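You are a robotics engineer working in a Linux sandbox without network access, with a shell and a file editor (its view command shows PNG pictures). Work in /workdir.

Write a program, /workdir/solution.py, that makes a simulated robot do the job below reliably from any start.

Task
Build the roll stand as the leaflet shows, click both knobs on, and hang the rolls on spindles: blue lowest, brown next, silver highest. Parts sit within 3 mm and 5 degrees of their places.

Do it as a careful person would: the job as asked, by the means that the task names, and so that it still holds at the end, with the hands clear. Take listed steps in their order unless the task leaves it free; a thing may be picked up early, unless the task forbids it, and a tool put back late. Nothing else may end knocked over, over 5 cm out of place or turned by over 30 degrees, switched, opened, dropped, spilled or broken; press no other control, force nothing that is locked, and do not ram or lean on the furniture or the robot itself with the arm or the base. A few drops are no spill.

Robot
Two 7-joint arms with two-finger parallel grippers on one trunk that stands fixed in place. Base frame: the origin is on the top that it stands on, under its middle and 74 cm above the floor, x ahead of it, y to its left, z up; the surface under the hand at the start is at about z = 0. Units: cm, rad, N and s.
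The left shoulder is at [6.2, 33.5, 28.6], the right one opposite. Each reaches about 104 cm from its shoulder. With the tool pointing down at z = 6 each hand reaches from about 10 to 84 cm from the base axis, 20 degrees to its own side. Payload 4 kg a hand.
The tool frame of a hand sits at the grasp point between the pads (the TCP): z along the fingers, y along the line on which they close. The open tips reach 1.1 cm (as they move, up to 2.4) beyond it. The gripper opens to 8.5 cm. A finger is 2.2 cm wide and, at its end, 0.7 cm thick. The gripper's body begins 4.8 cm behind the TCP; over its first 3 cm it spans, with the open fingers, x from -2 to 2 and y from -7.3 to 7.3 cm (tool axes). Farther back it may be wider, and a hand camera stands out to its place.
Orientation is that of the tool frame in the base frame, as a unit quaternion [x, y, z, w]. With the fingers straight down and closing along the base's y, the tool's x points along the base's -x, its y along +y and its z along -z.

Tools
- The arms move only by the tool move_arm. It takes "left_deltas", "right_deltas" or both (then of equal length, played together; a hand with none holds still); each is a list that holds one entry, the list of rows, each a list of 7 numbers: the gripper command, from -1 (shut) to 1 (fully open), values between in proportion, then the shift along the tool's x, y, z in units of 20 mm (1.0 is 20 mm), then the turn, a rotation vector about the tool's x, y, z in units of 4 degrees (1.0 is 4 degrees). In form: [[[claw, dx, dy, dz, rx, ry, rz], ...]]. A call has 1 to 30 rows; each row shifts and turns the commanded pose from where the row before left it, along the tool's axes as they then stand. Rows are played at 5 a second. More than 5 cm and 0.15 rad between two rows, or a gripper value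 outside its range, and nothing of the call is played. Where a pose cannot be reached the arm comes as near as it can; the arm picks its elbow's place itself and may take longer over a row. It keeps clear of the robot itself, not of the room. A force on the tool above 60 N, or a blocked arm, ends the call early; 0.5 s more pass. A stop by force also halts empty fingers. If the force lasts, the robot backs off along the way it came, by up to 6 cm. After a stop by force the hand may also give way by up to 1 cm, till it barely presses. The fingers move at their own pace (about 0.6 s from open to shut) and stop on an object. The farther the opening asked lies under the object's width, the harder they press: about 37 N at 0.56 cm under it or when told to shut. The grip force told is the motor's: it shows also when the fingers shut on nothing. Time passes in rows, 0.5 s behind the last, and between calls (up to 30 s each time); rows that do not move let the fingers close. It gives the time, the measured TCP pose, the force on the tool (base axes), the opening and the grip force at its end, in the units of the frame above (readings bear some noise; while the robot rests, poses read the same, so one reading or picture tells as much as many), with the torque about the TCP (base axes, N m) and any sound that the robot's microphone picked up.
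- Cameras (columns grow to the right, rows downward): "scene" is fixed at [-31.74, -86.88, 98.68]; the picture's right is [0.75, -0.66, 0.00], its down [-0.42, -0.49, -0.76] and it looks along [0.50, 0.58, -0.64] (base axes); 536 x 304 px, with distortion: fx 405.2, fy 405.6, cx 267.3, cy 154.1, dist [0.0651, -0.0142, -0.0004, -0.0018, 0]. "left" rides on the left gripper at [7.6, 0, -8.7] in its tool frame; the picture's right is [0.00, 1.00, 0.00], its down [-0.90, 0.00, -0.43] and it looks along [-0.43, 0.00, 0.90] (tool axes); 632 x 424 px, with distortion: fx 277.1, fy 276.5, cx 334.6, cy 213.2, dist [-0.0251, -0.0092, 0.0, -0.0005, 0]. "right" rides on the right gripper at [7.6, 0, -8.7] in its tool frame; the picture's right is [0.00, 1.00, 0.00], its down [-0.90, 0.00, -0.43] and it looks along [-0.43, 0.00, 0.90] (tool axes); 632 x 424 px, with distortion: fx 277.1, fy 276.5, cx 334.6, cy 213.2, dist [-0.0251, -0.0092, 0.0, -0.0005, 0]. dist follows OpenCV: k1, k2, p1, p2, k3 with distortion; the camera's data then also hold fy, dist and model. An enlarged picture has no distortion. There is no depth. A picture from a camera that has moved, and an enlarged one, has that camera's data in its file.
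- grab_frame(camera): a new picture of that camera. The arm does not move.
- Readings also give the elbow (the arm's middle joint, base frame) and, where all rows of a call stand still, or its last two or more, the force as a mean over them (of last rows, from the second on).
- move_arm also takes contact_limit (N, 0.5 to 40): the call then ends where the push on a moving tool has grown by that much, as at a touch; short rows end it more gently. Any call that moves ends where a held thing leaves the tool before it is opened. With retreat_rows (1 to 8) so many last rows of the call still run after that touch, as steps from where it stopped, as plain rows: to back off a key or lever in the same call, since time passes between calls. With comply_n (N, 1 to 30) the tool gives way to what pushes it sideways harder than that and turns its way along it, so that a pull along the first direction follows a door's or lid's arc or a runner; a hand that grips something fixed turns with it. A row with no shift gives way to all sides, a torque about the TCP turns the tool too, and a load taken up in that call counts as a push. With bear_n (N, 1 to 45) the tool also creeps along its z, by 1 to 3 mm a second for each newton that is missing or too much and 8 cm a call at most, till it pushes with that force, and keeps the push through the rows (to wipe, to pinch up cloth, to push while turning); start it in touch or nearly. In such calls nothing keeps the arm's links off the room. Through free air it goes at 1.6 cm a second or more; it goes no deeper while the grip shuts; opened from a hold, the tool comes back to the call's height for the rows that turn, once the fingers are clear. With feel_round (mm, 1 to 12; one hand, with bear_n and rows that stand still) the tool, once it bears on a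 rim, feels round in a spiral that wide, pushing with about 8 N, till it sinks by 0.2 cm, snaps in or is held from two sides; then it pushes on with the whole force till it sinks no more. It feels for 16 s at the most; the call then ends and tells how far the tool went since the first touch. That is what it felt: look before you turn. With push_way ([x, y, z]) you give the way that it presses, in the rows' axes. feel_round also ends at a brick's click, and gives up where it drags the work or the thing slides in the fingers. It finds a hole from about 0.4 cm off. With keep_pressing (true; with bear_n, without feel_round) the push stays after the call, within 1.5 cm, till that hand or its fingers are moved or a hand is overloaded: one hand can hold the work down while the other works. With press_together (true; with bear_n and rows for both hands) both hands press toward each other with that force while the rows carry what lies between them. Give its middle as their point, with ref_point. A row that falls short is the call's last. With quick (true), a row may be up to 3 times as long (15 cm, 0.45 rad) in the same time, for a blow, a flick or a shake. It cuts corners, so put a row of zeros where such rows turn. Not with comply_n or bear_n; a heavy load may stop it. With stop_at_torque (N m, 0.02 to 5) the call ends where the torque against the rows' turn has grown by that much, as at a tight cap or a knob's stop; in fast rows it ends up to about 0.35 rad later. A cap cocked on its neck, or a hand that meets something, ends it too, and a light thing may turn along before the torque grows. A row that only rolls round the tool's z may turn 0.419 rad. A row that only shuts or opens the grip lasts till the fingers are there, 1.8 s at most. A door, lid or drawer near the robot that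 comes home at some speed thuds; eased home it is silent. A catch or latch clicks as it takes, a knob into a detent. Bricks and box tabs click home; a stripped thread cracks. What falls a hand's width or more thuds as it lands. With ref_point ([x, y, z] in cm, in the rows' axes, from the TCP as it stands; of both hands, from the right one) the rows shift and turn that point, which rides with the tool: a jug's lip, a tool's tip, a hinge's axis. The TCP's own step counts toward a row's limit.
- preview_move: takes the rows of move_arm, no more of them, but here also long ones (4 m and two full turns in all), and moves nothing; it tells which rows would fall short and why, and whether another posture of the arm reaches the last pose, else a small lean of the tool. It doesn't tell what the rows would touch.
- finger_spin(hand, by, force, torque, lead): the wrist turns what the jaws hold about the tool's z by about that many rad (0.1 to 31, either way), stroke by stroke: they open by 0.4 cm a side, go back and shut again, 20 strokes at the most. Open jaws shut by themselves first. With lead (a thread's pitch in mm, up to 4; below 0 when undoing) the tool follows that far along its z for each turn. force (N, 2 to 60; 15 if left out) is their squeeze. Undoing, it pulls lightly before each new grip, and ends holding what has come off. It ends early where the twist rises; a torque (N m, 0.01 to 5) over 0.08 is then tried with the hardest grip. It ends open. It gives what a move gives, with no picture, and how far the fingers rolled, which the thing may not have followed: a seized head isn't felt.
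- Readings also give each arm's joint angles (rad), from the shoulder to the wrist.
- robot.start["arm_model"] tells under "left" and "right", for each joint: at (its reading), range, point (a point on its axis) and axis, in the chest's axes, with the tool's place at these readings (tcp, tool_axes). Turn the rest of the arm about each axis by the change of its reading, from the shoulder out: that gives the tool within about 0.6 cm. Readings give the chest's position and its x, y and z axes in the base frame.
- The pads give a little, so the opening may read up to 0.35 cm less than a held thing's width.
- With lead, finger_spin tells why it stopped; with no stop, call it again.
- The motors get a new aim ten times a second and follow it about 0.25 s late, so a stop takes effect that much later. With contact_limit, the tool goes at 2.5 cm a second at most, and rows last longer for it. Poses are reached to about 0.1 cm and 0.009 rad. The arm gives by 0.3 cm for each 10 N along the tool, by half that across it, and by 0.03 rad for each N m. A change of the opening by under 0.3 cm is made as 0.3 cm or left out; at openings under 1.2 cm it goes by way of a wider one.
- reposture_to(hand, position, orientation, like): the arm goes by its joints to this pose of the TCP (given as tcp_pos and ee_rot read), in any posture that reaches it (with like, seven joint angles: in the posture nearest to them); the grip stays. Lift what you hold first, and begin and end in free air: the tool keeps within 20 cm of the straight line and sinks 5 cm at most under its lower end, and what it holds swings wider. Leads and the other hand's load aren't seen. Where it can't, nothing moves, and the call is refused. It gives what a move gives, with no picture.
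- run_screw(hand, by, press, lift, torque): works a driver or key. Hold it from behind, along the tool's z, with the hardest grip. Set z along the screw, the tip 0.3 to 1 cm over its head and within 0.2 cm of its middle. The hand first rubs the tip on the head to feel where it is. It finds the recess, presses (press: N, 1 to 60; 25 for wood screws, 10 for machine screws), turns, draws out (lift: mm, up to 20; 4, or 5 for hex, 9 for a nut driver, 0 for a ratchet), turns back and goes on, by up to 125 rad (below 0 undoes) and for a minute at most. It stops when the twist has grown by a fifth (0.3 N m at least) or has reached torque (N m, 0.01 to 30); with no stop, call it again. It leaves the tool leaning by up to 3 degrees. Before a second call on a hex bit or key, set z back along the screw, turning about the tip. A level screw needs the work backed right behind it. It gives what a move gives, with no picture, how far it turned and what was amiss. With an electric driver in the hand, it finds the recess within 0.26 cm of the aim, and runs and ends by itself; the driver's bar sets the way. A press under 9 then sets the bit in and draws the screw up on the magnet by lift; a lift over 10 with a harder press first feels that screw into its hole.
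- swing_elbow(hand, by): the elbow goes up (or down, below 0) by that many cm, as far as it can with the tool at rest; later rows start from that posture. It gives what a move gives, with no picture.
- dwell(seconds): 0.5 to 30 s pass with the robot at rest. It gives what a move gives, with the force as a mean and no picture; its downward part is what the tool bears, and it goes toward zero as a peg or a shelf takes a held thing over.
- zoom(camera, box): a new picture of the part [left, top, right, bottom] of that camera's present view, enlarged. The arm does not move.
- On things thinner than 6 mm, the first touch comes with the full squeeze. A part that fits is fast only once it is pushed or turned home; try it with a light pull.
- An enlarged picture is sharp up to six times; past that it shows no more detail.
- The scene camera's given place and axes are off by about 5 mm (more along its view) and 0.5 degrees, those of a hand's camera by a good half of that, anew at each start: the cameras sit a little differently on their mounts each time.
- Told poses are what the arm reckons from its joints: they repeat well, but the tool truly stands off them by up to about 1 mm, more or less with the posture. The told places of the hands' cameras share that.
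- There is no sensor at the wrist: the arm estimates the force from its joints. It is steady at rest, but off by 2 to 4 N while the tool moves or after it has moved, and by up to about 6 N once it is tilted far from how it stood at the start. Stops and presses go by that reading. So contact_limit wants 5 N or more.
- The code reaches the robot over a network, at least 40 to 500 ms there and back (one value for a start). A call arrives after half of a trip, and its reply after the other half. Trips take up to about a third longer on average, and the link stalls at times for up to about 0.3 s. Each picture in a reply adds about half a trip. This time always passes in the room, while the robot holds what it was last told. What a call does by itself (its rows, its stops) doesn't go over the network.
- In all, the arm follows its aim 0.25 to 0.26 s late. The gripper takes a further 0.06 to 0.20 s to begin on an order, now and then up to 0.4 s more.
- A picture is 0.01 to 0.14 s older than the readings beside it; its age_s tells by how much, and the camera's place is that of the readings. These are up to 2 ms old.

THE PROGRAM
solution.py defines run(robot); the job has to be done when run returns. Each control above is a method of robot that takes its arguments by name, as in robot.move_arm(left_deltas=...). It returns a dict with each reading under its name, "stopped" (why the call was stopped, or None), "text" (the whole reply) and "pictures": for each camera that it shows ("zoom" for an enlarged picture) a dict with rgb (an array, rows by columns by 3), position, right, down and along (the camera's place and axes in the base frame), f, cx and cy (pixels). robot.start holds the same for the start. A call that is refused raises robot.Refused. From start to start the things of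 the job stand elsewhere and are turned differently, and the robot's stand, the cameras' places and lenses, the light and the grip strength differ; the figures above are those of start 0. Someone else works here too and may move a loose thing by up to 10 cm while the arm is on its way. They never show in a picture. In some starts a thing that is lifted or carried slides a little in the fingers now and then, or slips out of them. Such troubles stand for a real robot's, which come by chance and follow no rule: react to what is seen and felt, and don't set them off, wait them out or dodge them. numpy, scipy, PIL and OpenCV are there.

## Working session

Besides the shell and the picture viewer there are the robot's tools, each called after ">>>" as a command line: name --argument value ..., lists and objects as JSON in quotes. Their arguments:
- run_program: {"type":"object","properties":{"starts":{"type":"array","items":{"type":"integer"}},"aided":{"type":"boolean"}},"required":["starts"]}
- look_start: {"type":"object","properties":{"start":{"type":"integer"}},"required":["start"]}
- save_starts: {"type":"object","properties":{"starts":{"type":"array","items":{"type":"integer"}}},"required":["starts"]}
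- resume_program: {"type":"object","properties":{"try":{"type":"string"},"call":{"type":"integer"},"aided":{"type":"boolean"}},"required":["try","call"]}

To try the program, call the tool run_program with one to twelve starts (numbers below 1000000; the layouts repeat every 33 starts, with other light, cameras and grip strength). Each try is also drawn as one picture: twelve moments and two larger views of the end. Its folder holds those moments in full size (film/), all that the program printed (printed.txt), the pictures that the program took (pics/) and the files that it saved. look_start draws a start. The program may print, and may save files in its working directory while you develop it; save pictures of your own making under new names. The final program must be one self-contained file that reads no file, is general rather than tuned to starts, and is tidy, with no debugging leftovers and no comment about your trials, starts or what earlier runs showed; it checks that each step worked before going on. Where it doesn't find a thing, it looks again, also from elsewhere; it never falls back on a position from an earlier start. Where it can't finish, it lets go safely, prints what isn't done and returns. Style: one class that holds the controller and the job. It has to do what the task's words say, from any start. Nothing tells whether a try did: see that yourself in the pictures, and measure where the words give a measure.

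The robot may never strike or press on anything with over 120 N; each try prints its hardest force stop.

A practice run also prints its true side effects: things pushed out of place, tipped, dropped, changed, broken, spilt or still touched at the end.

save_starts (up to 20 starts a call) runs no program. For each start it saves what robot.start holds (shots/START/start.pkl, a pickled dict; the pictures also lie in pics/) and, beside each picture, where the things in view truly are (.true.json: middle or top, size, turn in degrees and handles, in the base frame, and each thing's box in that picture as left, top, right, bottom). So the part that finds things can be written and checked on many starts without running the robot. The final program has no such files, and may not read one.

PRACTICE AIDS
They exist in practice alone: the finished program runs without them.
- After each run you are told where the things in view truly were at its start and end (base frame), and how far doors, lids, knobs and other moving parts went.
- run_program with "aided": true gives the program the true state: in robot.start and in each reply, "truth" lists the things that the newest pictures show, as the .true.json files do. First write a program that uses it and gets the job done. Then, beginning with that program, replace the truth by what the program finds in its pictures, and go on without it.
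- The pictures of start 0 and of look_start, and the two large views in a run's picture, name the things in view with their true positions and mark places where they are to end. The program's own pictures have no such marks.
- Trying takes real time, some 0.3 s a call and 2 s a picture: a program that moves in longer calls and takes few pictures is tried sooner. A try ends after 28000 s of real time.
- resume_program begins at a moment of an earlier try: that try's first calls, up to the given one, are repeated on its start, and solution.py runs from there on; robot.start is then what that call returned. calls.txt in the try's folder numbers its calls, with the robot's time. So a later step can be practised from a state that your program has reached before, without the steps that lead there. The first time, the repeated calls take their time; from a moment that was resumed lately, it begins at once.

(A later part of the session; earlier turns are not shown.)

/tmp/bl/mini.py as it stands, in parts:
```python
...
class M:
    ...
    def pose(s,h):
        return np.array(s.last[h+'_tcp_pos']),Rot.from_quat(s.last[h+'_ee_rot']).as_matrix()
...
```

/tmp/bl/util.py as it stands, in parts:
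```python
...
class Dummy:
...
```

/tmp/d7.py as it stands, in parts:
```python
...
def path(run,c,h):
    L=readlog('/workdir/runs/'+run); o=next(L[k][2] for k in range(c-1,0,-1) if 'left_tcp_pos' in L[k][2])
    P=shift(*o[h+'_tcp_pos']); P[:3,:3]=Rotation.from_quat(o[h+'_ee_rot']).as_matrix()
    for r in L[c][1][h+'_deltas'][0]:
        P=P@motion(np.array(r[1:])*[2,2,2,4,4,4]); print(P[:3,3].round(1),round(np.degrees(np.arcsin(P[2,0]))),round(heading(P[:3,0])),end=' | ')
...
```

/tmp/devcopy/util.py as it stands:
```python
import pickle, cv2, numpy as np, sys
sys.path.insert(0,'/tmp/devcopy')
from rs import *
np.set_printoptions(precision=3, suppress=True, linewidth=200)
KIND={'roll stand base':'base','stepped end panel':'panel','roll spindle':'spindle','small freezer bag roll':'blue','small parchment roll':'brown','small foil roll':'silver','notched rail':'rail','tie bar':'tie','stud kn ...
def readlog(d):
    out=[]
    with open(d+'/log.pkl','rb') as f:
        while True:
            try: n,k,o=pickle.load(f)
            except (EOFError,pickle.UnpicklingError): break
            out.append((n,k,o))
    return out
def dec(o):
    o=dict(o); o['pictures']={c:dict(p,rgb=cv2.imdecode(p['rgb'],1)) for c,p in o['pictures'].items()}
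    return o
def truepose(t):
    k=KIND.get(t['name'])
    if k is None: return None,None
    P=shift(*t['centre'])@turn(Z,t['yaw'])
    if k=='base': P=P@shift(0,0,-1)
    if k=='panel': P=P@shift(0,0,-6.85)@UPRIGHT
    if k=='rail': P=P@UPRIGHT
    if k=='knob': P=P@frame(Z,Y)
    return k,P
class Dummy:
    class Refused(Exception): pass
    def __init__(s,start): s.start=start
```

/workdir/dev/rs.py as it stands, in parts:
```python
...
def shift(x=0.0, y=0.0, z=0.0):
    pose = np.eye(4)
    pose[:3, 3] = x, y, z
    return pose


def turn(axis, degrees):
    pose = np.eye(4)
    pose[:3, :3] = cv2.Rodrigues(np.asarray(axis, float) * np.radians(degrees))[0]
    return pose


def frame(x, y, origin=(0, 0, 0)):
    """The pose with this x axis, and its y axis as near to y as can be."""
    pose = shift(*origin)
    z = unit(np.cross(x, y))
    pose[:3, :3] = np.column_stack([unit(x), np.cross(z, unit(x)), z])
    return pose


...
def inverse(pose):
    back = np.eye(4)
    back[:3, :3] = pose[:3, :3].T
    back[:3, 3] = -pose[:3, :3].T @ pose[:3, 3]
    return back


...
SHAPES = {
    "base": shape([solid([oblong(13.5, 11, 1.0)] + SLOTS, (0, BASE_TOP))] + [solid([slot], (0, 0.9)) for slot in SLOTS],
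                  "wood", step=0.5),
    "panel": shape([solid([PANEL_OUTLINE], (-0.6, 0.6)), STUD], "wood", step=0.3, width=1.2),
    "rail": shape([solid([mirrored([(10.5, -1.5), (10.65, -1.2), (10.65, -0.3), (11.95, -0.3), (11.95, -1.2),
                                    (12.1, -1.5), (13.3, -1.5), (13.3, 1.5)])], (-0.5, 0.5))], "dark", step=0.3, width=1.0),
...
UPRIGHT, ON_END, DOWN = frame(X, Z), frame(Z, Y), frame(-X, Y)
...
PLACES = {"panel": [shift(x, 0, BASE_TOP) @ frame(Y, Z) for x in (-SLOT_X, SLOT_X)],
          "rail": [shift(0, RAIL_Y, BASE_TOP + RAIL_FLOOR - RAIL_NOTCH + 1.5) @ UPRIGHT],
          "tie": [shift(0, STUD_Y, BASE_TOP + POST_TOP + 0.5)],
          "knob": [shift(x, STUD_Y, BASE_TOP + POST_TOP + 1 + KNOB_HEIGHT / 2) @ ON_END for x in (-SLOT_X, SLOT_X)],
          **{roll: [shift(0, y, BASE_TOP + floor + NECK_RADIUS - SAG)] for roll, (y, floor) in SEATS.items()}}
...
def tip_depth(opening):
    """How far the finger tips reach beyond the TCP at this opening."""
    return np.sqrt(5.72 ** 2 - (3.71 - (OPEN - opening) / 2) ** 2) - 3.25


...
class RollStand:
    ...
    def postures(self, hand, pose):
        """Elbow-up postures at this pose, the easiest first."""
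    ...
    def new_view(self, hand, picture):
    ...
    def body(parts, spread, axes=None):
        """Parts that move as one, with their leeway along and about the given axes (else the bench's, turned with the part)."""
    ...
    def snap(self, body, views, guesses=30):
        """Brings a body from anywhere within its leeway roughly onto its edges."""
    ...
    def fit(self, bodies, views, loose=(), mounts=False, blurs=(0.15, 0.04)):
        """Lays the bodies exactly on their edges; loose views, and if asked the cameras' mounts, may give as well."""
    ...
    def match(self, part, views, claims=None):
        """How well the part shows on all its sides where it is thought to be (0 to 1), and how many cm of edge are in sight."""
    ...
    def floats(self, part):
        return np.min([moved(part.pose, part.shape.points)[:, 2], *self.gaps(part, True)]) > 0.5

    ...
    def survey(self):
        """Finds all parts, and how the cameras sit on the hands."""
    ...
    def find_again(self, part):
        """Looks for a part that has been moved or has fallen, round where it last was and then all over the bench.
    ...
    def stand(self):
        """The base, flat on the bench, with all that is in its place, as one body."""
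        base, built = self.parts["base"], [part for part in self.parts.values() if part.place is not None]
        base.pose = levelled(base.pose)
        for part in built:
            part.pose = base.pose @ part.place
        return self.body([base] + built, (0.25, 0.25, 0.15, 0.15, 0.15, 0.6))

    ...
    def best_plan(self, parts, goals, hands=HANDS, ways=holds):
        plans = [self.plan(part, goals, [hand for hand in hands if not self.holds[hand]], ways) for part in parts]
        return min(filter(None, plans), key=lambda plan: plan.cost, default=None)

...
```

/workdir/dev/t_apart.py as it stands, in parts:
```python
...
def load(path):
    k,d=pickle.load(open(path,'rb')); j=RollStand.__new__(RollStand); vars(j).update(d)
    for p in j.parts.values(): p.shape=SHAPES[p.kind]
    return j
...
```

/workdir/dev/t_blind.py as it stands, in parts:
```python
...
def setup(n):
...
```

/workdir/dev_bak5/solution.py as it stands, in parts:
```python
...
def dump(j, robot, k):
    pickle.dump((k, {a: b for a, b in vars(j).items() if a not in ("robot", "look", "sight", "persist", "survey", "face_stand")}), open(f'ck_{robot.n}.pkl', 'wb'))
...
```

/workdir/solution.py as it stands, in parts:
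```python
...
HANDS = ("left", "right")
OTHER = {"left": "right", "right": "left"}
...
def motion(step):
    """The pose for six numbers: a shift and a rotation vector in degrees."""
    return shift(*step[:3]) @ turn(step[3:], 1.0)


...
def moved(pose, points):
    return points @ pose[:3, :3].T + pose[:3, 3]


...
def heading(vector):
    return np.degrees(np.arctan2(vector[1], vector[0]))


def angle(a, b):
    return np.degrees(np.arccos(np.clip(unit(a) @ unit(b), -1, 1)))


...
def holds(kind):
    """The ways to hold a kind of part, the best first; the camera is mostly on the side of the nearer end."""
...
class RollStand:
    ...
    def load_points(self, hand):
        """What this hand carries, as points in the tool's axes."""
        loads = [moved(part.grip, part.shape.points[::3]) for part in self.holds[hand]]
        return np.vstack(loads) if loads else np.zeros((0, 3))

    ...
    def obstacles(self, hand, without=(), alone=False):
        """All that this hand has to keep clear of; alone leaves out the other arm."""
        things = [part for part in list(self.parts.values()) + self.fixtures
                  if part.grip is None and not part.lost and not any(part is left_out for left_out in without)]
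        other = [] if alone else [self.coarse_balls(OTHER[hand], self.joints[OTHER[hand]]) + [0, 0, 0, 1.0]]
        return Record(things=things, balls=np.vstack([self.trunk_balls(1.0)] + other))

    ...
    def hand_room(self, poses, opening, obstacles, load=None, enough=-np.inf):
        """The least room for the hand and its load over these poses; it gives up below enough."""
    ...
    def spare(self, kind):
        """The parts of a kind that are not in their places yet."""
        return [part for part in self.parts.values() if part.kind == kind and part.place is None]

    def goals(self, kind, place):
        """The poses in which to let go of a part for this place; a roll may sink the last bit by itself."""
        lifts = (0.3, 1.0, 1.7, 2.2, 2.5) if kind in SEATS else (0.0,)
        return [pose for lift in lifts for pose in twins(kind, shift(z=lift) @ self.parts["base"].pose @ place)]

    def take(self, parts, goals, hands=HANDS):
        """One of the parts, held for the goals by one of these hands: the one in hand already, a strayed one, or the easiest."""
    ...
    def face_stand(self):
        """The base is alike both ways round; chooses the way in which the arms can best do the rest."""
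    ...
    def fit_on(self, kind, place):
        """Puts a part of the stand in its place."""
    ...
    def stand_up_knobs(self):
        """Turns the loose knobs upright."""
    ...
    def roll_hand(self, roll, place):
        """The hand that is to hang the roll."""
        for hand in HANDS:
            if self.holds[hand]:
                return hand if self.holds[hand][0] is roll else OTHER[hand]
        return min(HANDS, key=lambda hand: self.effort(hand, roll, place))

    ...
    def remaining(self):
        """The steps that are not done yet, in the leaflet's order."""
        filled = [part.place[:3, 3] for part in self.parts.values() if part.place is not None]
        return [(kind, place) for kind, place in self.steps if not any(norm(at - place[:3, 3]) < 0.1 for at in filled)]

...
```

```bash
cd /workdir; python3 build.py >/dev/null; cp final_v2.py solution.py; head -30 dev/util.py; cat build.py; cat > dev/t_830.py <<'EOF'
from t_blind import *
import t_blind
n=830
r,j=setup(n)
print({k:p.pose[:3,3].round(1) for k,p in j.parts.items()})
j.stand_up_knobs(); j.face_stand()
for _ in range(6):
    for kind,place in j.remaining()[:1]: j.fit_on(kind,place)
pickle.dump((j.parts,j.joints,j.tool,j.width,j.limits,j.steps),open('/tmp/s830.pkl','wb'))
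orig=r.move_arm
def logged(**k):
    for h in HANDS:
        if h+'_deltas' in k and j.holds[h]:
            P=j.tool[h]; ob=j.obstacles(h); print('CALL',h,len(k[h+'_deltas'][0]))
            for row in k[h+'_deltas'][0]:
                P=P@motion(np.array(row[1:])*[2,2,2,4,4,4]); ld=j.load_points(h)
                print('   ',P[:3,3].round(1),round(angle(P[:3,2],-Z)),round(heading(P[:3,0])),'low',moved(P,ld)[:,2].min().round(1),'room',round(j.hand_room([P],j.width[h],ob,ld),1))
    return orig(**k)
r.move_arm=logged
kind,place=j.remaining()[0]; roll=j.parts[kind]; hand=j.roll_hand(roll,place)
j.take([roll],j.goals(kind,place),[hand]); j.take(j.spare('spindle'),[],[OTHER[hand]])
EOF
```

```text
import pickle, cv2, numpy as np, sys
sys.path.insert(0,'/workdir/dev')
from rs import *
np.set_printoptions(precision=3, suppress=True, linewidth=200)
KIND={'roll stand base':'base','stepped end panel':'panel','roll spindle':'spindle','small freezer bag roll':'blue','small parchment roll':'brown','small foil roll':'silver','notched rail':'rail','tie bar':'tie','stud knob':'knob'}
def readlog(d):
    out=[]
    with open(d+'/log.pkl','rb') as f:
        while True:
            try: n,k,o=pickle.load(f)
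            except (EOFError,pickle.UnpicklingError): break
            out.append((n,k,o))
    return out
def dec(o):
    o=dict(o); o['pictures']={c:dict(p,rgb=cv2.imdecode(p['rgb'],1)) for c,p in o['pictures'].items()}
    return o
def truepose(t):
    k=KIND.get(t['name'])
    if k is None: return None,None
    P=shift(*t['centre'])@turn(Z,t['yaw'])
    if k=='base': P=P@shift(0,0,-1)
    if k=='panel': P=P@shift(0,0,-6.85)@UPRIGHT
    if k=='rail': P=P@UPRIGHT
    if k=='knob': P=P@frame(Z,Y)
    return k,P
class Dummy:
    class Refused(Exception): pass
    def __init__(s,start): s.start=start
import sys,glob
src=''.join(open(f).read() for f in sorted(glob.glob('/workdir/dev/p[0-9]_*.py')))
open('/workdir/dev/rs.py','w').write(src)
if len(sys.argv)>1:
    src+='\n\n'+open('/workdir/dev/rec.py').read()+'\n'+open(sys.argv[1]).read()
open('/workdir/solution.py','w').write(src)
```

```bash
cd /workdir/dev; nproc; time python3 t_830.py 2>&1 | tail -70; cmp ../solution.py ../final_v2.py
```

```text
2
  hand [0. 0. 0. 0. 0.] 1.00 [0. 0. 0. 0. 0.] 1.00
  stand 1.00
  lower 0.0 [0, 0, 0] False
  hand [0. 0. 0. 0. 0.] 1.00 [0. 0. 0. 0. 0.] 1.00
  misfit 0.0
  confirm rail 1.0 0.0 [0. 0. 0. 0. 0. 0.]
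tie right 0.65 95
 pick tie right [0. 0. 0. 0. 0. 0.] 1.0
  hand [0. 0. 0. 0. 0.] 1.00
  hand [0. 0. 0. 0. 0.] 1.00 [0. 0. 0. 0. 0.] 1.00
  stand 1.00
  hand [0. 0. 0. 0. 0.] 1.00 [0. 0. 0. 0. 0.] 1.00
  stand 1.00
  lower 0.0 [0, 0, 0] False
  hand [0. 0. 0. 0. 0.] 1.00 [0. 0. 0. 0. 0.] 1.00
  misfit 0.0
  confirm tie 1.0 0.0 [-0.  0.  0.  0.  0.  0.]
knob right 0.86 121
 pick knob 2 right [0. 0. 0. 0. 0. 0.] 1.0
  hand [0. 0. 0. 0. 0.] 1.00
  hand [0. 0. 0. 0. 0.] 1.00 [0. 0. 0. 0. 0.] 1.00
  stand 1.00
  hand [0. 0. 0. 0. 0.] 1.00 [0. 0. 0. 0. 0.] 1.00
  stand 1.00
  ([ 0.    -0.001] 0.00)  push 0.0 [0, 0, 0] snapsnapsnap
  confirm knob 2 1.0 0.0 [ 0. -0.  0. -0.  0.  0.]
knob left 1.0 147
 pick knob 1 left [0. 0. 0. 0. 0. 0.] 1.0
  hand [0. 0. 0. 0. 0.] 1.00
  hand [0. 0. 0. 0. 0.] 1.00 [0. 0. 0. 0. 0.] 1.00
  stand 1.00
  hand [0. 0. 0. 0. 0.] 1.00 [0. 0. 0. 0. 0.] 1.00
  stand 1.00
  ([-0.001 -0.   ] 0.00)  push 0.0 [0, 0, 0] snapsnapsnap
  confirm knob 1 1.0 0.0 [0. 0. 0. 0. 0. 0.]
silver left 5.02 179
 pick silver left [0. 0. 0. 0. 0. 0.] 1.0
CALL left 4
    [17.2 50.5  4. ] 14 91 low 0.5 room 0.5
    [17.2 50.5  4.5] 14 91 low 1.0 room 1.0
    [17.2 50.5  5.1] 14 91 low 1.6 room 1.6
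    [17.2 50.5  5.6] 14 91 low 2.1 room 1.8
CALL left 3
    [17.2 50.5  7.2] 14 91 low 3.7 room 2.8
    [17.2 50.5  8.9] 14 91 low 5.4 room 3.9
    [17.2 50.5 10.5] 14 91 low 7.0 room 5.2
  hand [0. 0. 0. 0. 0.] 1.00
spindle right 1.9 190
CALL left 10
    [18.4 51.  11.2] 13 91 low 7.7 room 5.3
    [20.7 51.8 12.9] 12 92 low 9.3 room 5.4
    [22.9 52.4 14.8] 11 92 low 11.1 room 4.9
    [25.  52.7 16.8] 9 92 low 13.1 room 4.6
    [27.1 52.8 19. ] 7 92 low 15.3 room 4.6
    [28.9 52.6 21.3] 6 92 low 17.6 room 4.7
    [30.6 52.2 23.7] 4 92 low 20.1 room 5.1
    [32.1 51.7 26.2] 2 92 low 22.7 room 5.6
    [33.4 50.9 28.7] 1 91 low 25.2 room 6.3
    [34.  50.5 30. ] 0 91 low 26.4 room 6.7
 pick spindle 3 right [0. 0. 0. 0. 0. 0.] 1.0
CALL right 4
    [38.3 -7.9  4.6] 15 -90 low 2.3 room -0.1
    [38.3 -7.9  5.2] 15 -90 low 2.8 room 0.4
    [38.3 -7.9  5.7] 15 -90 low 3.4 room 1.0
    [38.3 -7.9  6.2] 15 -90 low 3.9 room 1.5
CALL right 3
    [38.3 -8.   7.8] 15 -90 low 5.5 room 3.1
    [38.3 -8.   9.5] 15 -90 low 7.2 room 4.4
    [38.3 -8.  11.1] 15 -90 low 8.8 room 5.7
  hand [0. 0. 0. 0. 0.] 1.00
real	2m23.670s
user	2m20.658s
sys	0m0.211s
```

```bash
cd /workdir; grep -H "slipped\|swung\|sunk\|shifted" runs/*/printed.txt | cut -c1-160; echo; grep -c . ends*.txt; cat dev/h_drop.py; ls runs | wc -l; ls runs
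```

```text
runs/014_start71/printed.txt:    raise Trouble(f"the {load[0].name} slipped out of the {hand} hand")
runs/014_start71/printed.txt:<run_path>.Trouble: the silver slipped out of the left hand
runs/018_start71/printed.txt:    raise Trouble(f"the {load[0].name} slipped out of the {hand} hand")
runs/018_start71/printed.txt:<run_path>.Trouble: the silver slipped out of the left hand
runs/020_start104/printed.txt:  (0.33 4.21 4.9)  (0.43 4.16 7.4)  (0.53 4.16 9.8)Trouble: the brown slipped out of the left hand.
runs/020_start104/printed.txt:  (0.33 4.05 16.1)Trouble: the blue slipped out of the left hand.
runs/023_start102/printed.txt:  bore 0.84 1.73Trouble: the knob 2 slipped out of the right hand.
runs/023_start111/printed.txt:Trouble: the silver slipped out of the left hand.
runs/024_start133/printed.txt:Trouble: the panel 1 slipped out of the left hand.
runs/024_start133/printed.txt:Trouble: the rail slipped out of the right hand.
runs/025_start171/printed.txt:Trouble: the knob 2 slipped out of the left hand.
runs/025_start172/printed.txt:Trouble: the knob 1 slipped out of the right hand.
runs/026_start172/printed.txt:Trouble: the knob 1 slipped out of the right hand.
runs/026_start172/printed.txt:Trouble: the spindle 3 slipped out of the left hand.
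runs/026_start172/printed.txt:Trouble: the silver slipped out of the right hand.
runs/026_start172/printed.txt:Trouble: the silver slipped out of the right hand.
runs/026_start173/printed.txt:Trouble: the knob 2 slipped out of the left hand.
runs/026_start173/printed.txt:Trouble: the spindle 2 slipped out of the left hand.
runs/026_start173/printed.txt:Trouble: the silver slipped out of the right hand.
runs/026_start173/printed.txt:Trouble: the silver slipped out of the left hand.
runs/026_start173/printed.txt:Trouble: the brown slipped out of the left hand.
runs/027_start213/printed.txt:Trouble: the panel 2 slipped out of the left hand.
runs/027_start213/printed.txt:Trouble: the panel 2 slipped out of the left hand.
runs/028_start247/printed.txt:  (0.33 4.15 4.9)  (0.43 4.15 8.7)  (0.53 4.12 12.7)Trouble: the brown slipped out of the left hand.
runs/030_start270/printed.txt:Trouble: the blue slipped out of the left hand.
runs/031_start409/printed.txt:Trouble: the panel 1 slipped out of the left hand.
runs/031_start409/printed.txt:Trouble: the brown slipped out of the left hand.
runs/031_start409/printed.txt:Trouble: the blue slipped out of the left hand.
runs/031_start409/printed.txt:Trouble: the spindle 2 slipped out of the right hand.
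runs/031_start409/printed.txt:Trouble: the blue roll has swung round in the fingers, and its spindle may have slid.
runs/031_start409/printed.txt:Trouble: the spindle 2 slipped out of the left hand.
runs/031_start409/printed.txt:Trouble: the blue slipped out of the right hand.
runs/031_start484/printed.txt:Trouble: the spindle 2 slipped out of the right hand.
runs/033_start590/printed.txt:Trouble: the spindle 1 slipped out of the right hand.
runs/034_start830/printed.txt:Trouble: the silver slipped out of the left hand.
runs/034_start830/printed.txt:Trouble: the silver slipped out of the left hand.
runs/034_start830/printed.txt:Trouble: the silver slipped out of the left hand.

ends.txt:11
ends2.txt:5
ends3.txt:11
import json
def run(robot):
    import contextlib
    robot = Rec(robot); rng = np.random.default_rng(int(abs(robot.start['left_tcp_pos'][0]) * 100))
    with open('verbose.txt', 'w', buffering=1) as f, contextlib.redirect_stdout(f):
        if RESUME:
            j, _ = restore(robot, RESUME); j.survey = j.face_stand = lambda: None
        else:
            j = RollStand(robot)
        step, play, again, todo = j.persist, j.play, j.find_again, list(DROPS)
        def logged(*a, **k):
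            dump(j, robot, 0); print('#', robot.n, *a[1:2]); return step(*a, **k)
        def dropping(hand, poses, **k):
            load = j.holds[hand]; what = '+'.join(p.kind for p in load)
            if what in todo and not k and len(poses) > 7 and not (what in SEATS and j.inside(load[0])):
                todo.remove(what); n = int(rng.integers(2, len(poses)))
                play(hand, poses[:n]); print('DROP', what, robot.n, load[0].pose[:3, 3], load[0].pose[:3, 0])
                rows = j.rows(hand, [j.tool[hand]]); opened = [[min(1.0, rows[0][0] * 0 + 2 * (j.width[hand] + 1.0) / OPEN - 1)] + rows[0][1:]]
                robot.move_arm(**{hand + '_deltas': [opened]}); robot.move_arm(**{hand + '_deltas': [rows]})
                return play(hand, poses[n:n + 1])
            return play(hand, poses, **k)
        def found(part):
            dump(j, robot, 0); again(part)
            o = robot.grab_frame(camera='scene'); things = o.get('truth', []); things = things if isinstance(things, list) else things.get('things', [])
            word = dict(silver='foil', brown='parch', blue='freezer').get(part.kind, part.kind)
            print('FOUND', robot.n, part.name, moved(part.pose, part.shape.middle), part.pose[:3, 0], [(t['centre'], t['yaw'], t['tilt']) for t in things if word in t['name']])
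        j.persist, j.play, j.find_again = logged, dropping, found
        j.work()
    for l in open('verbose.txt'):
        if any(w in l for w in ('Trouble', 'Giving', 'The stand')): print(l.rstrip()[-150:])
    print(round(time.time() - robot.t0), round(robot.sim), j.reply['t'])
RESUME = None
DROPS = ['knob', 'silver+spindle', 'brown', 'spindle']
80
002_start1
004_start4
005_start5
006_start5
007_start5
008_start17
009_start33
009_start37
009_start50
010_start45
010_start47
010_start48
010_start60
011_start38
011_start66
012_start68
012_start71
013_start71
014_start71
015_start71
016_start71
017_start71
018_start71
019_start71
020_start104
020_start34
021_start36
021_start40
021_start41
021_start53
021_start80
021_start83
021_start92
021_start94
022_start113
022_start116
023_start102
023_start103
023_start111
023_start118
023_start122
023_start129
024_start133
024_start139
025_start171
025_start172
026_start172
026_start173
027_start204
027_start213
027_start224
027_start226
028_start234
028_start243
028_start247
028_start249
029_start270
029_start278
029_start287
029_start292
030_start270
031_start306
031_start340
031_start374
031_start409
031_start450
031_start484
033_start519
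033_start553
033_start574
033_start590
033_start625
033_start659
034_start693
034_start727
034_start761
034_start796
034_start830
034_start865
035_start830
```

```bash
cd /workdir; for f in runs/*/verbose.txt; do grep -A1 " pick silver" $f | grep -o "^  (0.33.*)" | sed 's/)  *hand.*/)/' | sed "s|^|$(echo $f | cut -d/ -f2)|" | cut -c1-110; done; cd runs/034_start830/pics; python3 - <<'EOF'
import cv2, numpy as np
def crop(n,c,ang,L=330,W=90,s=2.4):
    im=cv2.imread(n+'.png'); M=cv2.getRotationMatrix2D(c,ang,s); M[0,2]+=W*s/2-c[0]; M[1,2]+=L*s/2-c[1]
    o=cv2.warpAffine(im,M,(int(W*s),int(L*s)),flags=cv2.INTER_CUBIC); cv2.putText(o,n[:3],(5,20),0,.7,(0,255,255),2); return o
ims=[crop('251_left',(335,175),0),crop('281_left',(342,208),72),crop('283_left',(328,202),-24),crop('312_left',(257,133),64),crop('339_left',(338,168),0),crop('409_left',(340,165),0),crop('694_left',(335,165),0)]
cv2.imwrite('/tmp/m4.png',np.hstack(ims))
EOF
```

```text
023_start103  (0.33 3.4 5.5)  (0.43 3.37 6.7)  (0.53 3.37 8.5)
023_start111  (0.33 3.44 11.2)
023_start118  (0.33 3.36 6.3)  (0.43 3.36 8.9)
023_start122  (0.33 3.49 8.1)
023_start129  (0.33 3.44 13.0)
026_start172  (0.33 3.35 5.6)  (0.43 3.35 7.4)  (0.53 3.35 10.3)
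026_start172  (0.33 3.43 7.2)  (0.43 3.43 9.5)  (0.53 3.4 11.9)
026_start172  (0.33 3.35 4.1)  (0.43 3.35 7.2)  (0.53 3.32 9.8)  (0.63 3.32 11.9)
026_start173  (0.33 3.39 11.2)
026_start173  (0.33 3.44 10.6)
026_start173  (0.33 3.44 11.6)
026_start173  (0.33 3.44 11.1)
027_start204  (0.33 3.36 6.0)  (0.43 3.36 8.6)  (0.53 3.36 10.6)
027_start213  (0.33 3.36 7.1)  (0.43 3.36 8.6)  (0.53 3.36 12.8)
027_start224  (0.33 3.4 9.5)  (0.43 3.4 12.6)
027_start226  (0.33 3.35 6.9)  (0.43 3.35 9.1)  (0.53 3.28 13.2)
028_start234  (0.33 3.44 9.9)  (0.43 3.44 14.2)
028_start243  (0.33 3.44 11.8)
028_start243  (0.33 3.4 10.3)
028_start247  (0.33 3.45 8.0)  (0.43 3.45 9.9)  (0.53 3.4 13.5)
028_start249  (0.33 3.45 14.7)
029_start270  (0.33 3.36 8.6)  (0.43 3.36 11.9)
029_start278  (0.33 3.46 9.9)  (0.43 3.46 12.3)
029_start287  (0.33 3.48 8.8)  (0.43 3.45 11.0)
029_start292  (0.33 3.49 9.7)  (0.43 3.46 12.5)
```

View /tmp/m4.png

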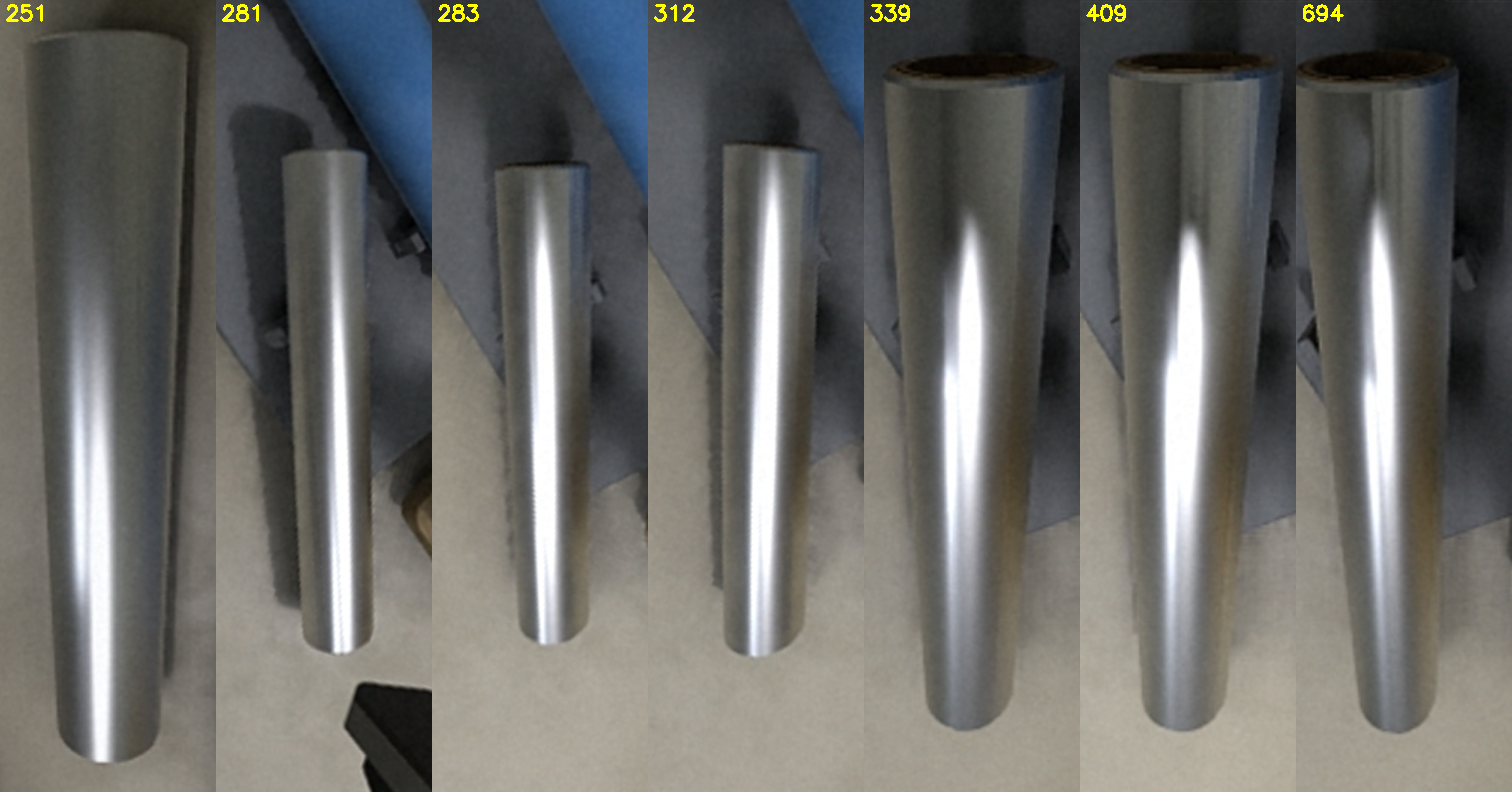

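View /workdir/runs/034_start830/film.png

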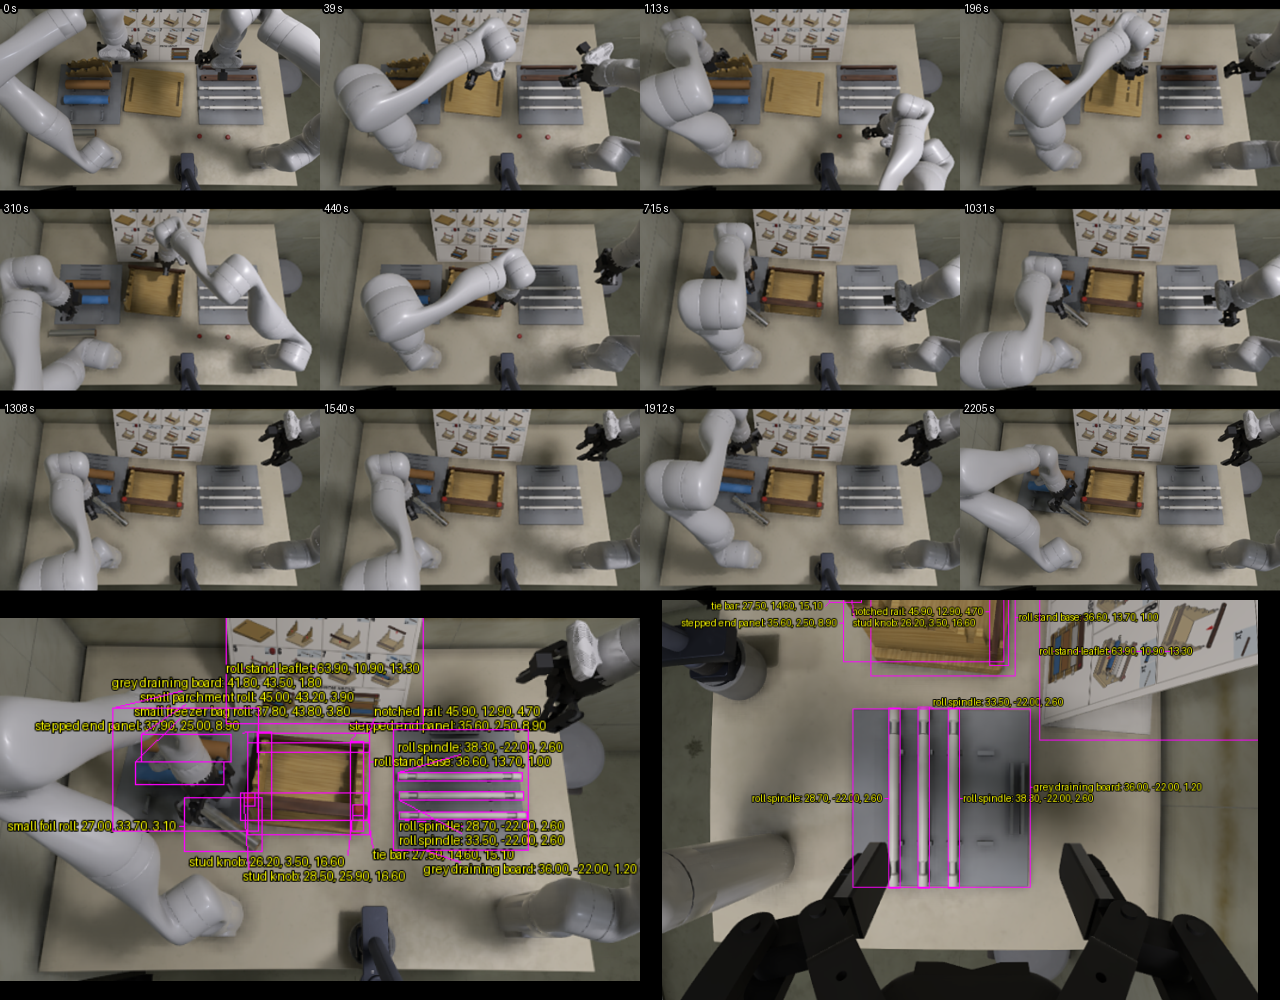

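```bash
cd /workdir/dev; cat t_droop.py | head -60; cat replay.py | head -60; grep -n "RESTS\b\|^FALLEN\|^LOOSE\|^TUMBLED\|^SURE" -A2 p1_shapes.py | head -70
```

```text
from util import *
import json,time
P='/workdir/runs/031_start409/pics/'
start=pickle.load(open('/workdir/shots/409/start.pkl','rb'))
def view_of(j,name,width):
    hand=name.split('_')[1]; jj=json.load(open(P+name+'.json')); jj['rgb']=cv2.imread(P+name+'.png')[...,::-1]
    j.tool[hand]=frame(jj['right'],jj['down'],jj['position'])@inverse(j.camera[hand]); j.width[hand]=width
    q=j.postures(hand,j.tool[hand])
    if q: j.joints[hand]=q[0]
    return j.new_view(hand,jj)
if __name__=='__main__':
  j=RollStand(Dummy(start)); view_of(j,'005_right',8.5)
  sp=j.parts['spindle']=j.new_part('spindle',np.eye(4)); j.holds['right']=[sp]
  for name,k in (('343_right',1),('350_right',1),('438_right',1),('444_right',1),('511_right',2),('518_right',2),('520_right',2)):
    v=view_of(j,name,1.5); hold=holds('spindle')[k]
    for up in (0,10,20,30):
        sp.taken=sp.grip=shift(z=1.2)@turn(Y,up)@shift(z=-1.2)@inverse(hold.pose); t=time.time()
        b=j.load_body('right',[v]); j.fit([b],[v]); g=inverse(j.tool['right'])@sp.pose
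        print(name,up,gap(inverse(hold.pose)@shift(-13.7),g@shift(-13.7)).round(2),b.slid,round(j.match(sp,[v])[0],2),round(time.time()-t,1))
"""Replays a logged run through its own solution.py and draws what the program believed on each picture: /tmp/ov/<run>_<call>.png"""
import sys, os, pickle, cv2, numpy as np, runpy, io, contextlib
sys.path.insert(0,'/workdir/dev')
from util import readlog, dec
def replay(d, first=0, last=10**6, code=None, each=None):
    L=readlog('/workdir/runs/'+d); os.makedirs('/tmp/ov',exist_ok=True); os.chdir('/tmp/ov')
    G=runpy.run_path(code or f'/workdir/runs/{d}/solution.py'); g=G['run'].__globals__; R=g['RollStand']; state={}
    class Done(BaseException): pass
    class Player:
        class Refused(Exception): pass
        def __init__(s,r): s.start=dec(L[0][2]); s.n=0; s.t0=0; s.sim=0
        def __getattr__(s,n):
            def f(**k):
                flush(); s.n+=1
                if s.n>=len(L) or s.n>last: raise Done
                assert L[s.n][0]==n,(s.n,n,L[s.n][0])
                if isinstance(L[s.n][2],str): raise s.Refused(L[s.n][2])
                return dec(L[s.n][2])
            return f
    def flush():
        if 'v' in state:
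            j,v,n=state.pop('v')
            if n>=first:
                if each: each(g,j,v,n)
                cv2.imwrite(f'/tmp/ov/{d}_{n}.png',draw(g,j,v))
    look=R.look
    def spy(j,*a,**k):
        v=look(j,*a,**k); state['v']=(j,v,j.robot.n); return v
    R.look=spy; g['Rec']=Player; g['dump']=lambda *a:None
    try: G['run'](None)
    except Done: pass
    except Exception as e: print('ended:',repr(e))
    flush()
def draw(g,j,v,sc=2):
    im=np.uint8(np.clip(255*(v.image/255)**.7,0,255))[...,::-1].copy(); im=cv2.resize(im,None,fx=sc,fy=sc,interpolation=cv2.INTER_CUBIC)
    for p in j.parts.values():
        e=g['outline'](p,v,j.parts.values())
        for (u,w),r in zip((e.pixels+.5)*sc-.5,e.rim): cv2.circle(im,(int(u*16),int(w*16)),14,(0,255,0) if r else (255,0,255),-1,cv2.LINE_AA,4)
    return im
if __name__=='__main__':
    with contextlib.redirect_stdout(io.StringIO()) as out: replay(sys.argv[1],*map(int,sys.argv[2:4]))
    print(out.getvalue()[-200:])
330:TUMBLED, SHIFTED, IN_ROLL = (1.0, 1.0, 1.0, 6.0, 6.0, 4.0), (0.6, 0.3, 0.1, 0.1, 0.3, 1.0), (0.8, 0.2, 0.2, 0.1, 1.0, 0.7)
331-SEATED, HUNG = (0.2, 0.15, 0.3, 0.5, 0.5, 0.5), (0.35, 0.2, 0.08, 0.1, 0.3, 0.7)
332-RELEASE, GENTLE, RACK_PITCH = 0.6, 10.0, 4.7
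333:SURE = {"base": 0.25, "left tray": 0.1, "right tray": 0.1, "leaflet": 0.2, "panel": 0.3, "rail": 0.38, "tie": 0.4,
334-        "spindle": 0.28, "silver": 0.25, "brown": 0.4, "blue": 0.4, "knob": 0.25}
335:RESTS = {"base": [(np.eye(4), FLAT)], "left tray": [(np.eye(4), FLAT)], "right tray": [(np.eye(4), FLAT)],
336-         "panel": [(shift(z=2) @ UPRIGHT, (1.2, 1.2, 0.1, 1.0, 0.3, 3.0))], "rail": [(shift(z=2.5) @ UPRIGHT, RACKED)],
337-         "tie": [(shift(z=2.3), RACKED)], "spindle": [(shift(z=2.6), RACKED)],
--
340:FALLEN = {kind: [(shift(z=height + 0.8) @ turn(X, flip), (0.8, 0.8, 0.8, 4.0, 4.0, 2.5)) for flip in (0, 180)[:1 + (kind == "panel")]]
341-          for kind, height in dict(panel=0.6, rail=0.5, tie=0.5, spindle=0.8, silver=1.75, brown=2.15, blue=2.05).items()}
342:FALLEN["knob"] = [(shift(z=level) @ stance, (0.5, 0.5, 0.15, 1.0, 1.0, 6.0)) for level in KNOB_LEVELS[:3] for stance in (ON_END, np.eye(4))]
343-STANCES = [ON_END, ON_END @ turn(Z, 180)] + [turn(Z, yaw) for yaw in range(0, 360, 30)]
344-
```

```bash
cd /workdir/dev; ls ../runs/034_start830/pics/*.png | xargs -n1 basename | head -32 | tr '\n' ' '; cat > t_830b.py <<'EOF'
from util import *
import json,time,os,glob
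P='/workdir/runs/034_start830/pics/'
start=pickle.load(open('/workdir/shots/830/start.pkl','rb'))
names=[os.path.basename(f)[:-4] for f in sorted(glob.glob(P+'*.png')) if not os.path.basename(f).startswith('000')]
class Player(RollStand):
    queue=[]
    def visit(s,*a,**k): return True
    def look(s,hand=None,width=None):
        name=s.queue.pop(0); hand=name.split('_')[1]; jj=json.load(open(P+name+'.json')); jj['rgb']=cv2.imread(P+name+'.png')[...,::-1]
        s.tool[hand]=frame(jj['right'],jj['down'],jj['position'])@inverse(s.camera[hand]); s.width[hand]=width or 8.5
        q=s.postures(hand,s.tool[hand])
        if q: s.joints[hand]=q[0]
        print('[',name,']',end=' ')
        return s.new_view(hand,jj)
def built():
    if os.path.exists('/tmp/s830b.pkl'):
        j=Player(Dummy(start)); j.parts,j.mount,j.white,j.limits,j.fixtures=pickle.load(open('/tmp/s830b.pkl','rb'))
        for p in list(j.parts.values())+j.fixtures: p.shape=SHAPES[p.kind]
        return j
    j=Player(Dummy(start)); j.queue=list(names); j.survey()
    base=j.parts['base']
    if (base.pose@PLACES['rail'][0])[0,3]<base.pose[0,3]: base.pose=base.pose@turn(Z,180)
    for kind in ('panel','rail','tie','knob'):
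        for part,place in zip(j.spare(kind),PLACES[kind]): part.place=place
    j.stand()
    pickle.dump((j.parts,j.mount,j.white,j.limits,j.fixtures),open('/tmp/s830b.pkl','wb')); return j
if __name__=='__main__':
    j=built(); s=j.parts['silver']; j.tool['right']=shift(38,-8,11)@DOWN; j.joints['right']=j.postures('right',j.tool['right'])[0]
    s.pose=shift(34,50.5,28)@turn(Z,90); s.lost=True
    for first,close in (('272_left',None),('305_left','317_left'),('328_left','339_left'),('360_left','372_left')):
        j.queue=[n for n in names if n>=first]; s.lost=True; j.find_again(s)
        print('FOUND',s.pose[:3,3],s.pose[:3,0],'floats',j.floats(s))
        kind,place=j.remaining()[0]
        for h in HANDS:
            for goals,ways in ((j.goals(kind,place),holds),([],makeshifts)):
                plan=j.best_plan([s],goals,[h],ways)
                print('  plan',h,plan and (round(plan.cost,1),plan.hold.pose[:3,3],plan.hold.pose[:3,2],plan.hold.opening,(plan.pose@plan.hold.pose)[:3,2]))
        if close:
            j.queue=[close]; v=j.look(width=4.5); body=j.body([s],(0.3,0.3,0.15,0.5,0.5,1.0)); j.snap(body,[v]); j.fit([body],[v]); print('CLOSE',s.pose[:3,3],s.pose[:3,0],j.match(s,[v]),moved(inverse(s.pose),moved(j.tool['left'],np.array([[0,0,7.],[0,0,7+tip_depth(3.5)]]))))
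EOF
time python3 t_830b.py
```

```text
000_left.png 000_right.png 000_scene.png 002_left.png 005_right.png 009_right.png 012_right.png 015_right.png 018_left.png 023_left.png 025_left.png 028_left.png 030_left.png 033_left.png 036_left.png 038_left.png 041_left.png 044_right.png 050_right.png 057_right.png 061_right.png 067_left.png 074_left.png 079_left.png 083_left.png 089_left.png 094_left.png 098_left.png 105_left.png 109_left.png 112_left.png 115_left.png [ 002_left ] [ 005_right ] base 0.55 [36.6 13.6 -0.5]
[ 009_right ] [ 012_right ] [ 015_right ] [ 018_left ] [ 023_left ] [ 025_left ] tie 0.64 [ 43.4 -22.1   2.3]
rail 0.63 [ 48.8 -22.1   2.5]
spindle 1 0.44 [ 28.5 -22.1   2.5]
spindle 2 0.44 [ 38.2 -22.1   2.5]
spindle 3 0.43 [ 33.4 -22.1   2.5]
blue 0.61 [31.9 45.   3.8]
brown 0.74 [39.3 44.9  3.9]
panel 1 0.5 [44.5 45.   2. ]
panel 2 0.5 [49.2 45.   2. ]
left tray 0.35 [35.9 45.  -0.1]
right tray 0.43 [ 35.8 -22.1   0. ]
knob 1 0.59 [ 14.9 -19.9   1.1]
knob 2 0.54 [15.3 -7.   1.1]
silver 0.42 [16.8 50.5  1.9]
leaflet 2 [52.45  11.526  0.   ]
[ 028_left ] [ 030_left ]  examine silver 2 [0.447] [16.746 50.554  1.815] [-0.011  1.     0.002]
[ 033_left ] [ 036_left ]  examine blue 2 [0.725] [31.942 45.024  3.837] [0.001 1.    0.   ]
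[ 038_left ] [ 041_left ]  examine brown 2 [0.721] [39.247 45.     3.913] [0.001 1.    0.001]
[ 044_right ] [ 050_right ]  examine knob 1 2 [0.479 0.338 0.309 0.341 0.33  0.294 0.272 0.29  0.315 0.274 0.271 0.289 0.261 0.308] [ 14.985 -19.851   1.06 ] [-0.   -0.01  1.  ]
  bore 0.95 1.16  bore 0.95 1.12[ 057_right ] [ 061_right ]  examine knob 2 2 [0.494 0.334 0.348 0.293 0.264 0.234 0.267 0.287 0.308 0.355 0.316 0.309 0.331 0.295] [15.385 -7.068  0.829] [-0.     0.018  1.   ]
  bore 0.95 1.06  bore 0.95 1.11[ 272_left ] [ 274_left ] [ 277_left ] [ 279_left ] silver 0.28 [26.9 34.6  3. ]
[ 281_left ] [ 283_left ]  examine silver 2 [0.333] [26.871 34.629  3.207] [0.594 0.792 0.138]
FOUND [26.871 34.629  3.207] [0.594 0.792 0.138] floats False
  plan left (np.float64(8.5), array([0.373, 0.   , 1.791]), array([-0.259,  0.   , -0.966]), 5.1, array([-0.263,  0.039, -0.964]))
  plan left (np.float64(5.6), array([0.373, 0.   , 1.791]), array([-0.259,  0.   , -0.966]), 5.1, array([-0.263,  0.039, -0.964]))
  plan right (np.float64(12.7), array([-1.2  ,  0.   ,  1.541]), array([ 0.,  0., -1.]), 4.5, array([ 0.193,  0.026, -0.981]))
  plan right (np.float64(7.6), array([1.2  , 0.   , 1.541]), array([ 0.,  0., -1.]), 4.5, array([ 0.193,  0.026, -0.981]))
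[ 305_left ] [ 307_left ] silver 0.26 [36.6 31.6  3. ]
[ 309_left ] [ 312_left ]  examine silver 2 [0.222] [37.42  31.57   3.226] [ 0.978 -0.059  0.201]
FOUND [37.42  31.57   3.226] [ 0.978 -0.059  0.201] floats False
  plan left (np.float64(9.8), array([1.2  , 0.   , 1.541]), array([ 0.,  0., -1.]), 4.5, array([ 0.19 , -0.151, -0.97 ]))
  plan left (np.float64(6.5), array([7.5  , 0.   , 1.841]), array([ 0.,  0., -1.]), 5.1, array([ 0.2  , -0.012, -0.98 ]))
  plan right None
  plan right (np.float64(10.4), array([7.5  , 0.   , 1.841]), array([ 0.,  0., -1.]), 5.1, array([ 0.207,  0.127, -0.97 ]))
[ 317_left ] CLOSE [37.423 31.388  3.216] [ 0.977 -0.074  0.199] (np.float64(0.13647144083237592), np.float64(48.400000000000006)) [[-1.136  0.126  1.665]
 [-1.131  0.305 -0.668]]
[ 328_left ] [ 330_left ] silver 0.34 [26.5 33.9  3.1]
[ 332_left ] [ 334_left ]  examine silver 2 [0.327] [26.344 33.994  3.029] [0.601 0.788 0.136]
FOUND [26.344 33.994  3.029] [0.601 0.788 0.136] floats False
  plan left (np.float64(7.8), array([0.373, 0.   , 1.791]), array([-0.259,  0.   , -0.966]), 5.1, array([-0.184, -0.019, -0.983]))
  plan left (np.float64(4.2), array([0.373, 0.   , 1.391]), array([-0.259,  0.   , -0.966]), 5.1, array([-0.184, -0.019, -0.983]))
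  plan right (np.float64(11.5), array([0.   , 0.   , 1.541]), array([ 0.,  0., -1.]), 4.5, array([ 0.192,  0.022, -0.981]))
  plan right (np.float64(5.9), array([0.   , 0.   , 1.541]), array([ 0.,  0., -1.]), 4.5, array([ 0.192,  0.022, -0.981]))
[ 339_left ] CLOSE [26.455 33.98   3.022] [0.602 0.788 0.131] (np.float64(0.3134806083973357), np.float64(36.28)) [[ 0.292 -0.623  1.512]
 [-0.319  0.234 -0.579]]
[ 360_left ] [ 362_left ] silver 0.31 [26.3 34.   3.1]
[ 364_left ] [ 366_left ]  examine silver 2 [0.315] [26.31  33.972  3.009] [-0.602 -0.788 -0.132]
FOUND [26.31  33.972  3.009] [-0.602 -0.788 -0.132] floats False
  plan left (np.float64(8.0), array([0.373, 0.   , 1.791]), array([-0.259,  0.   , -0.966]), 5.1, array([-0.186, -0.022, -0.982]))
  plan left (np.float64(4.3), array([0.373, 0.   , 0.891]), array([-0.259,  0.   , -0.966]), 5.1, array([-0.266,  0.037, -0.963]))
  plan right (np.float64(11.6), array([0.   , 0.   , 1.541]), array([ 0.,  0., -1.]), 4.5, array([ 0.19 ,  0.02 , -0.982]))
  plan right (np.float64(6.0), array([0.   , 0.   , 1.541]), array([ 0.,  0., -1.]), 4.5, array([ 0.19 ,  0.02 , -0.982]))
[ 372_left ] CLOSE [26.287 33.954  3.094] [-0.601 -0.787 -0.136] (np.float64(0.33173732973930076), np.float64(40.800000000000004)) [[-0.516 -0.016 -1.711]
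 [ 0.097  0.015  0.548]]xargs: basename: terminated by signal 13

real	2m46.597s
user	2m47.718s
sys	0m0.851s
```

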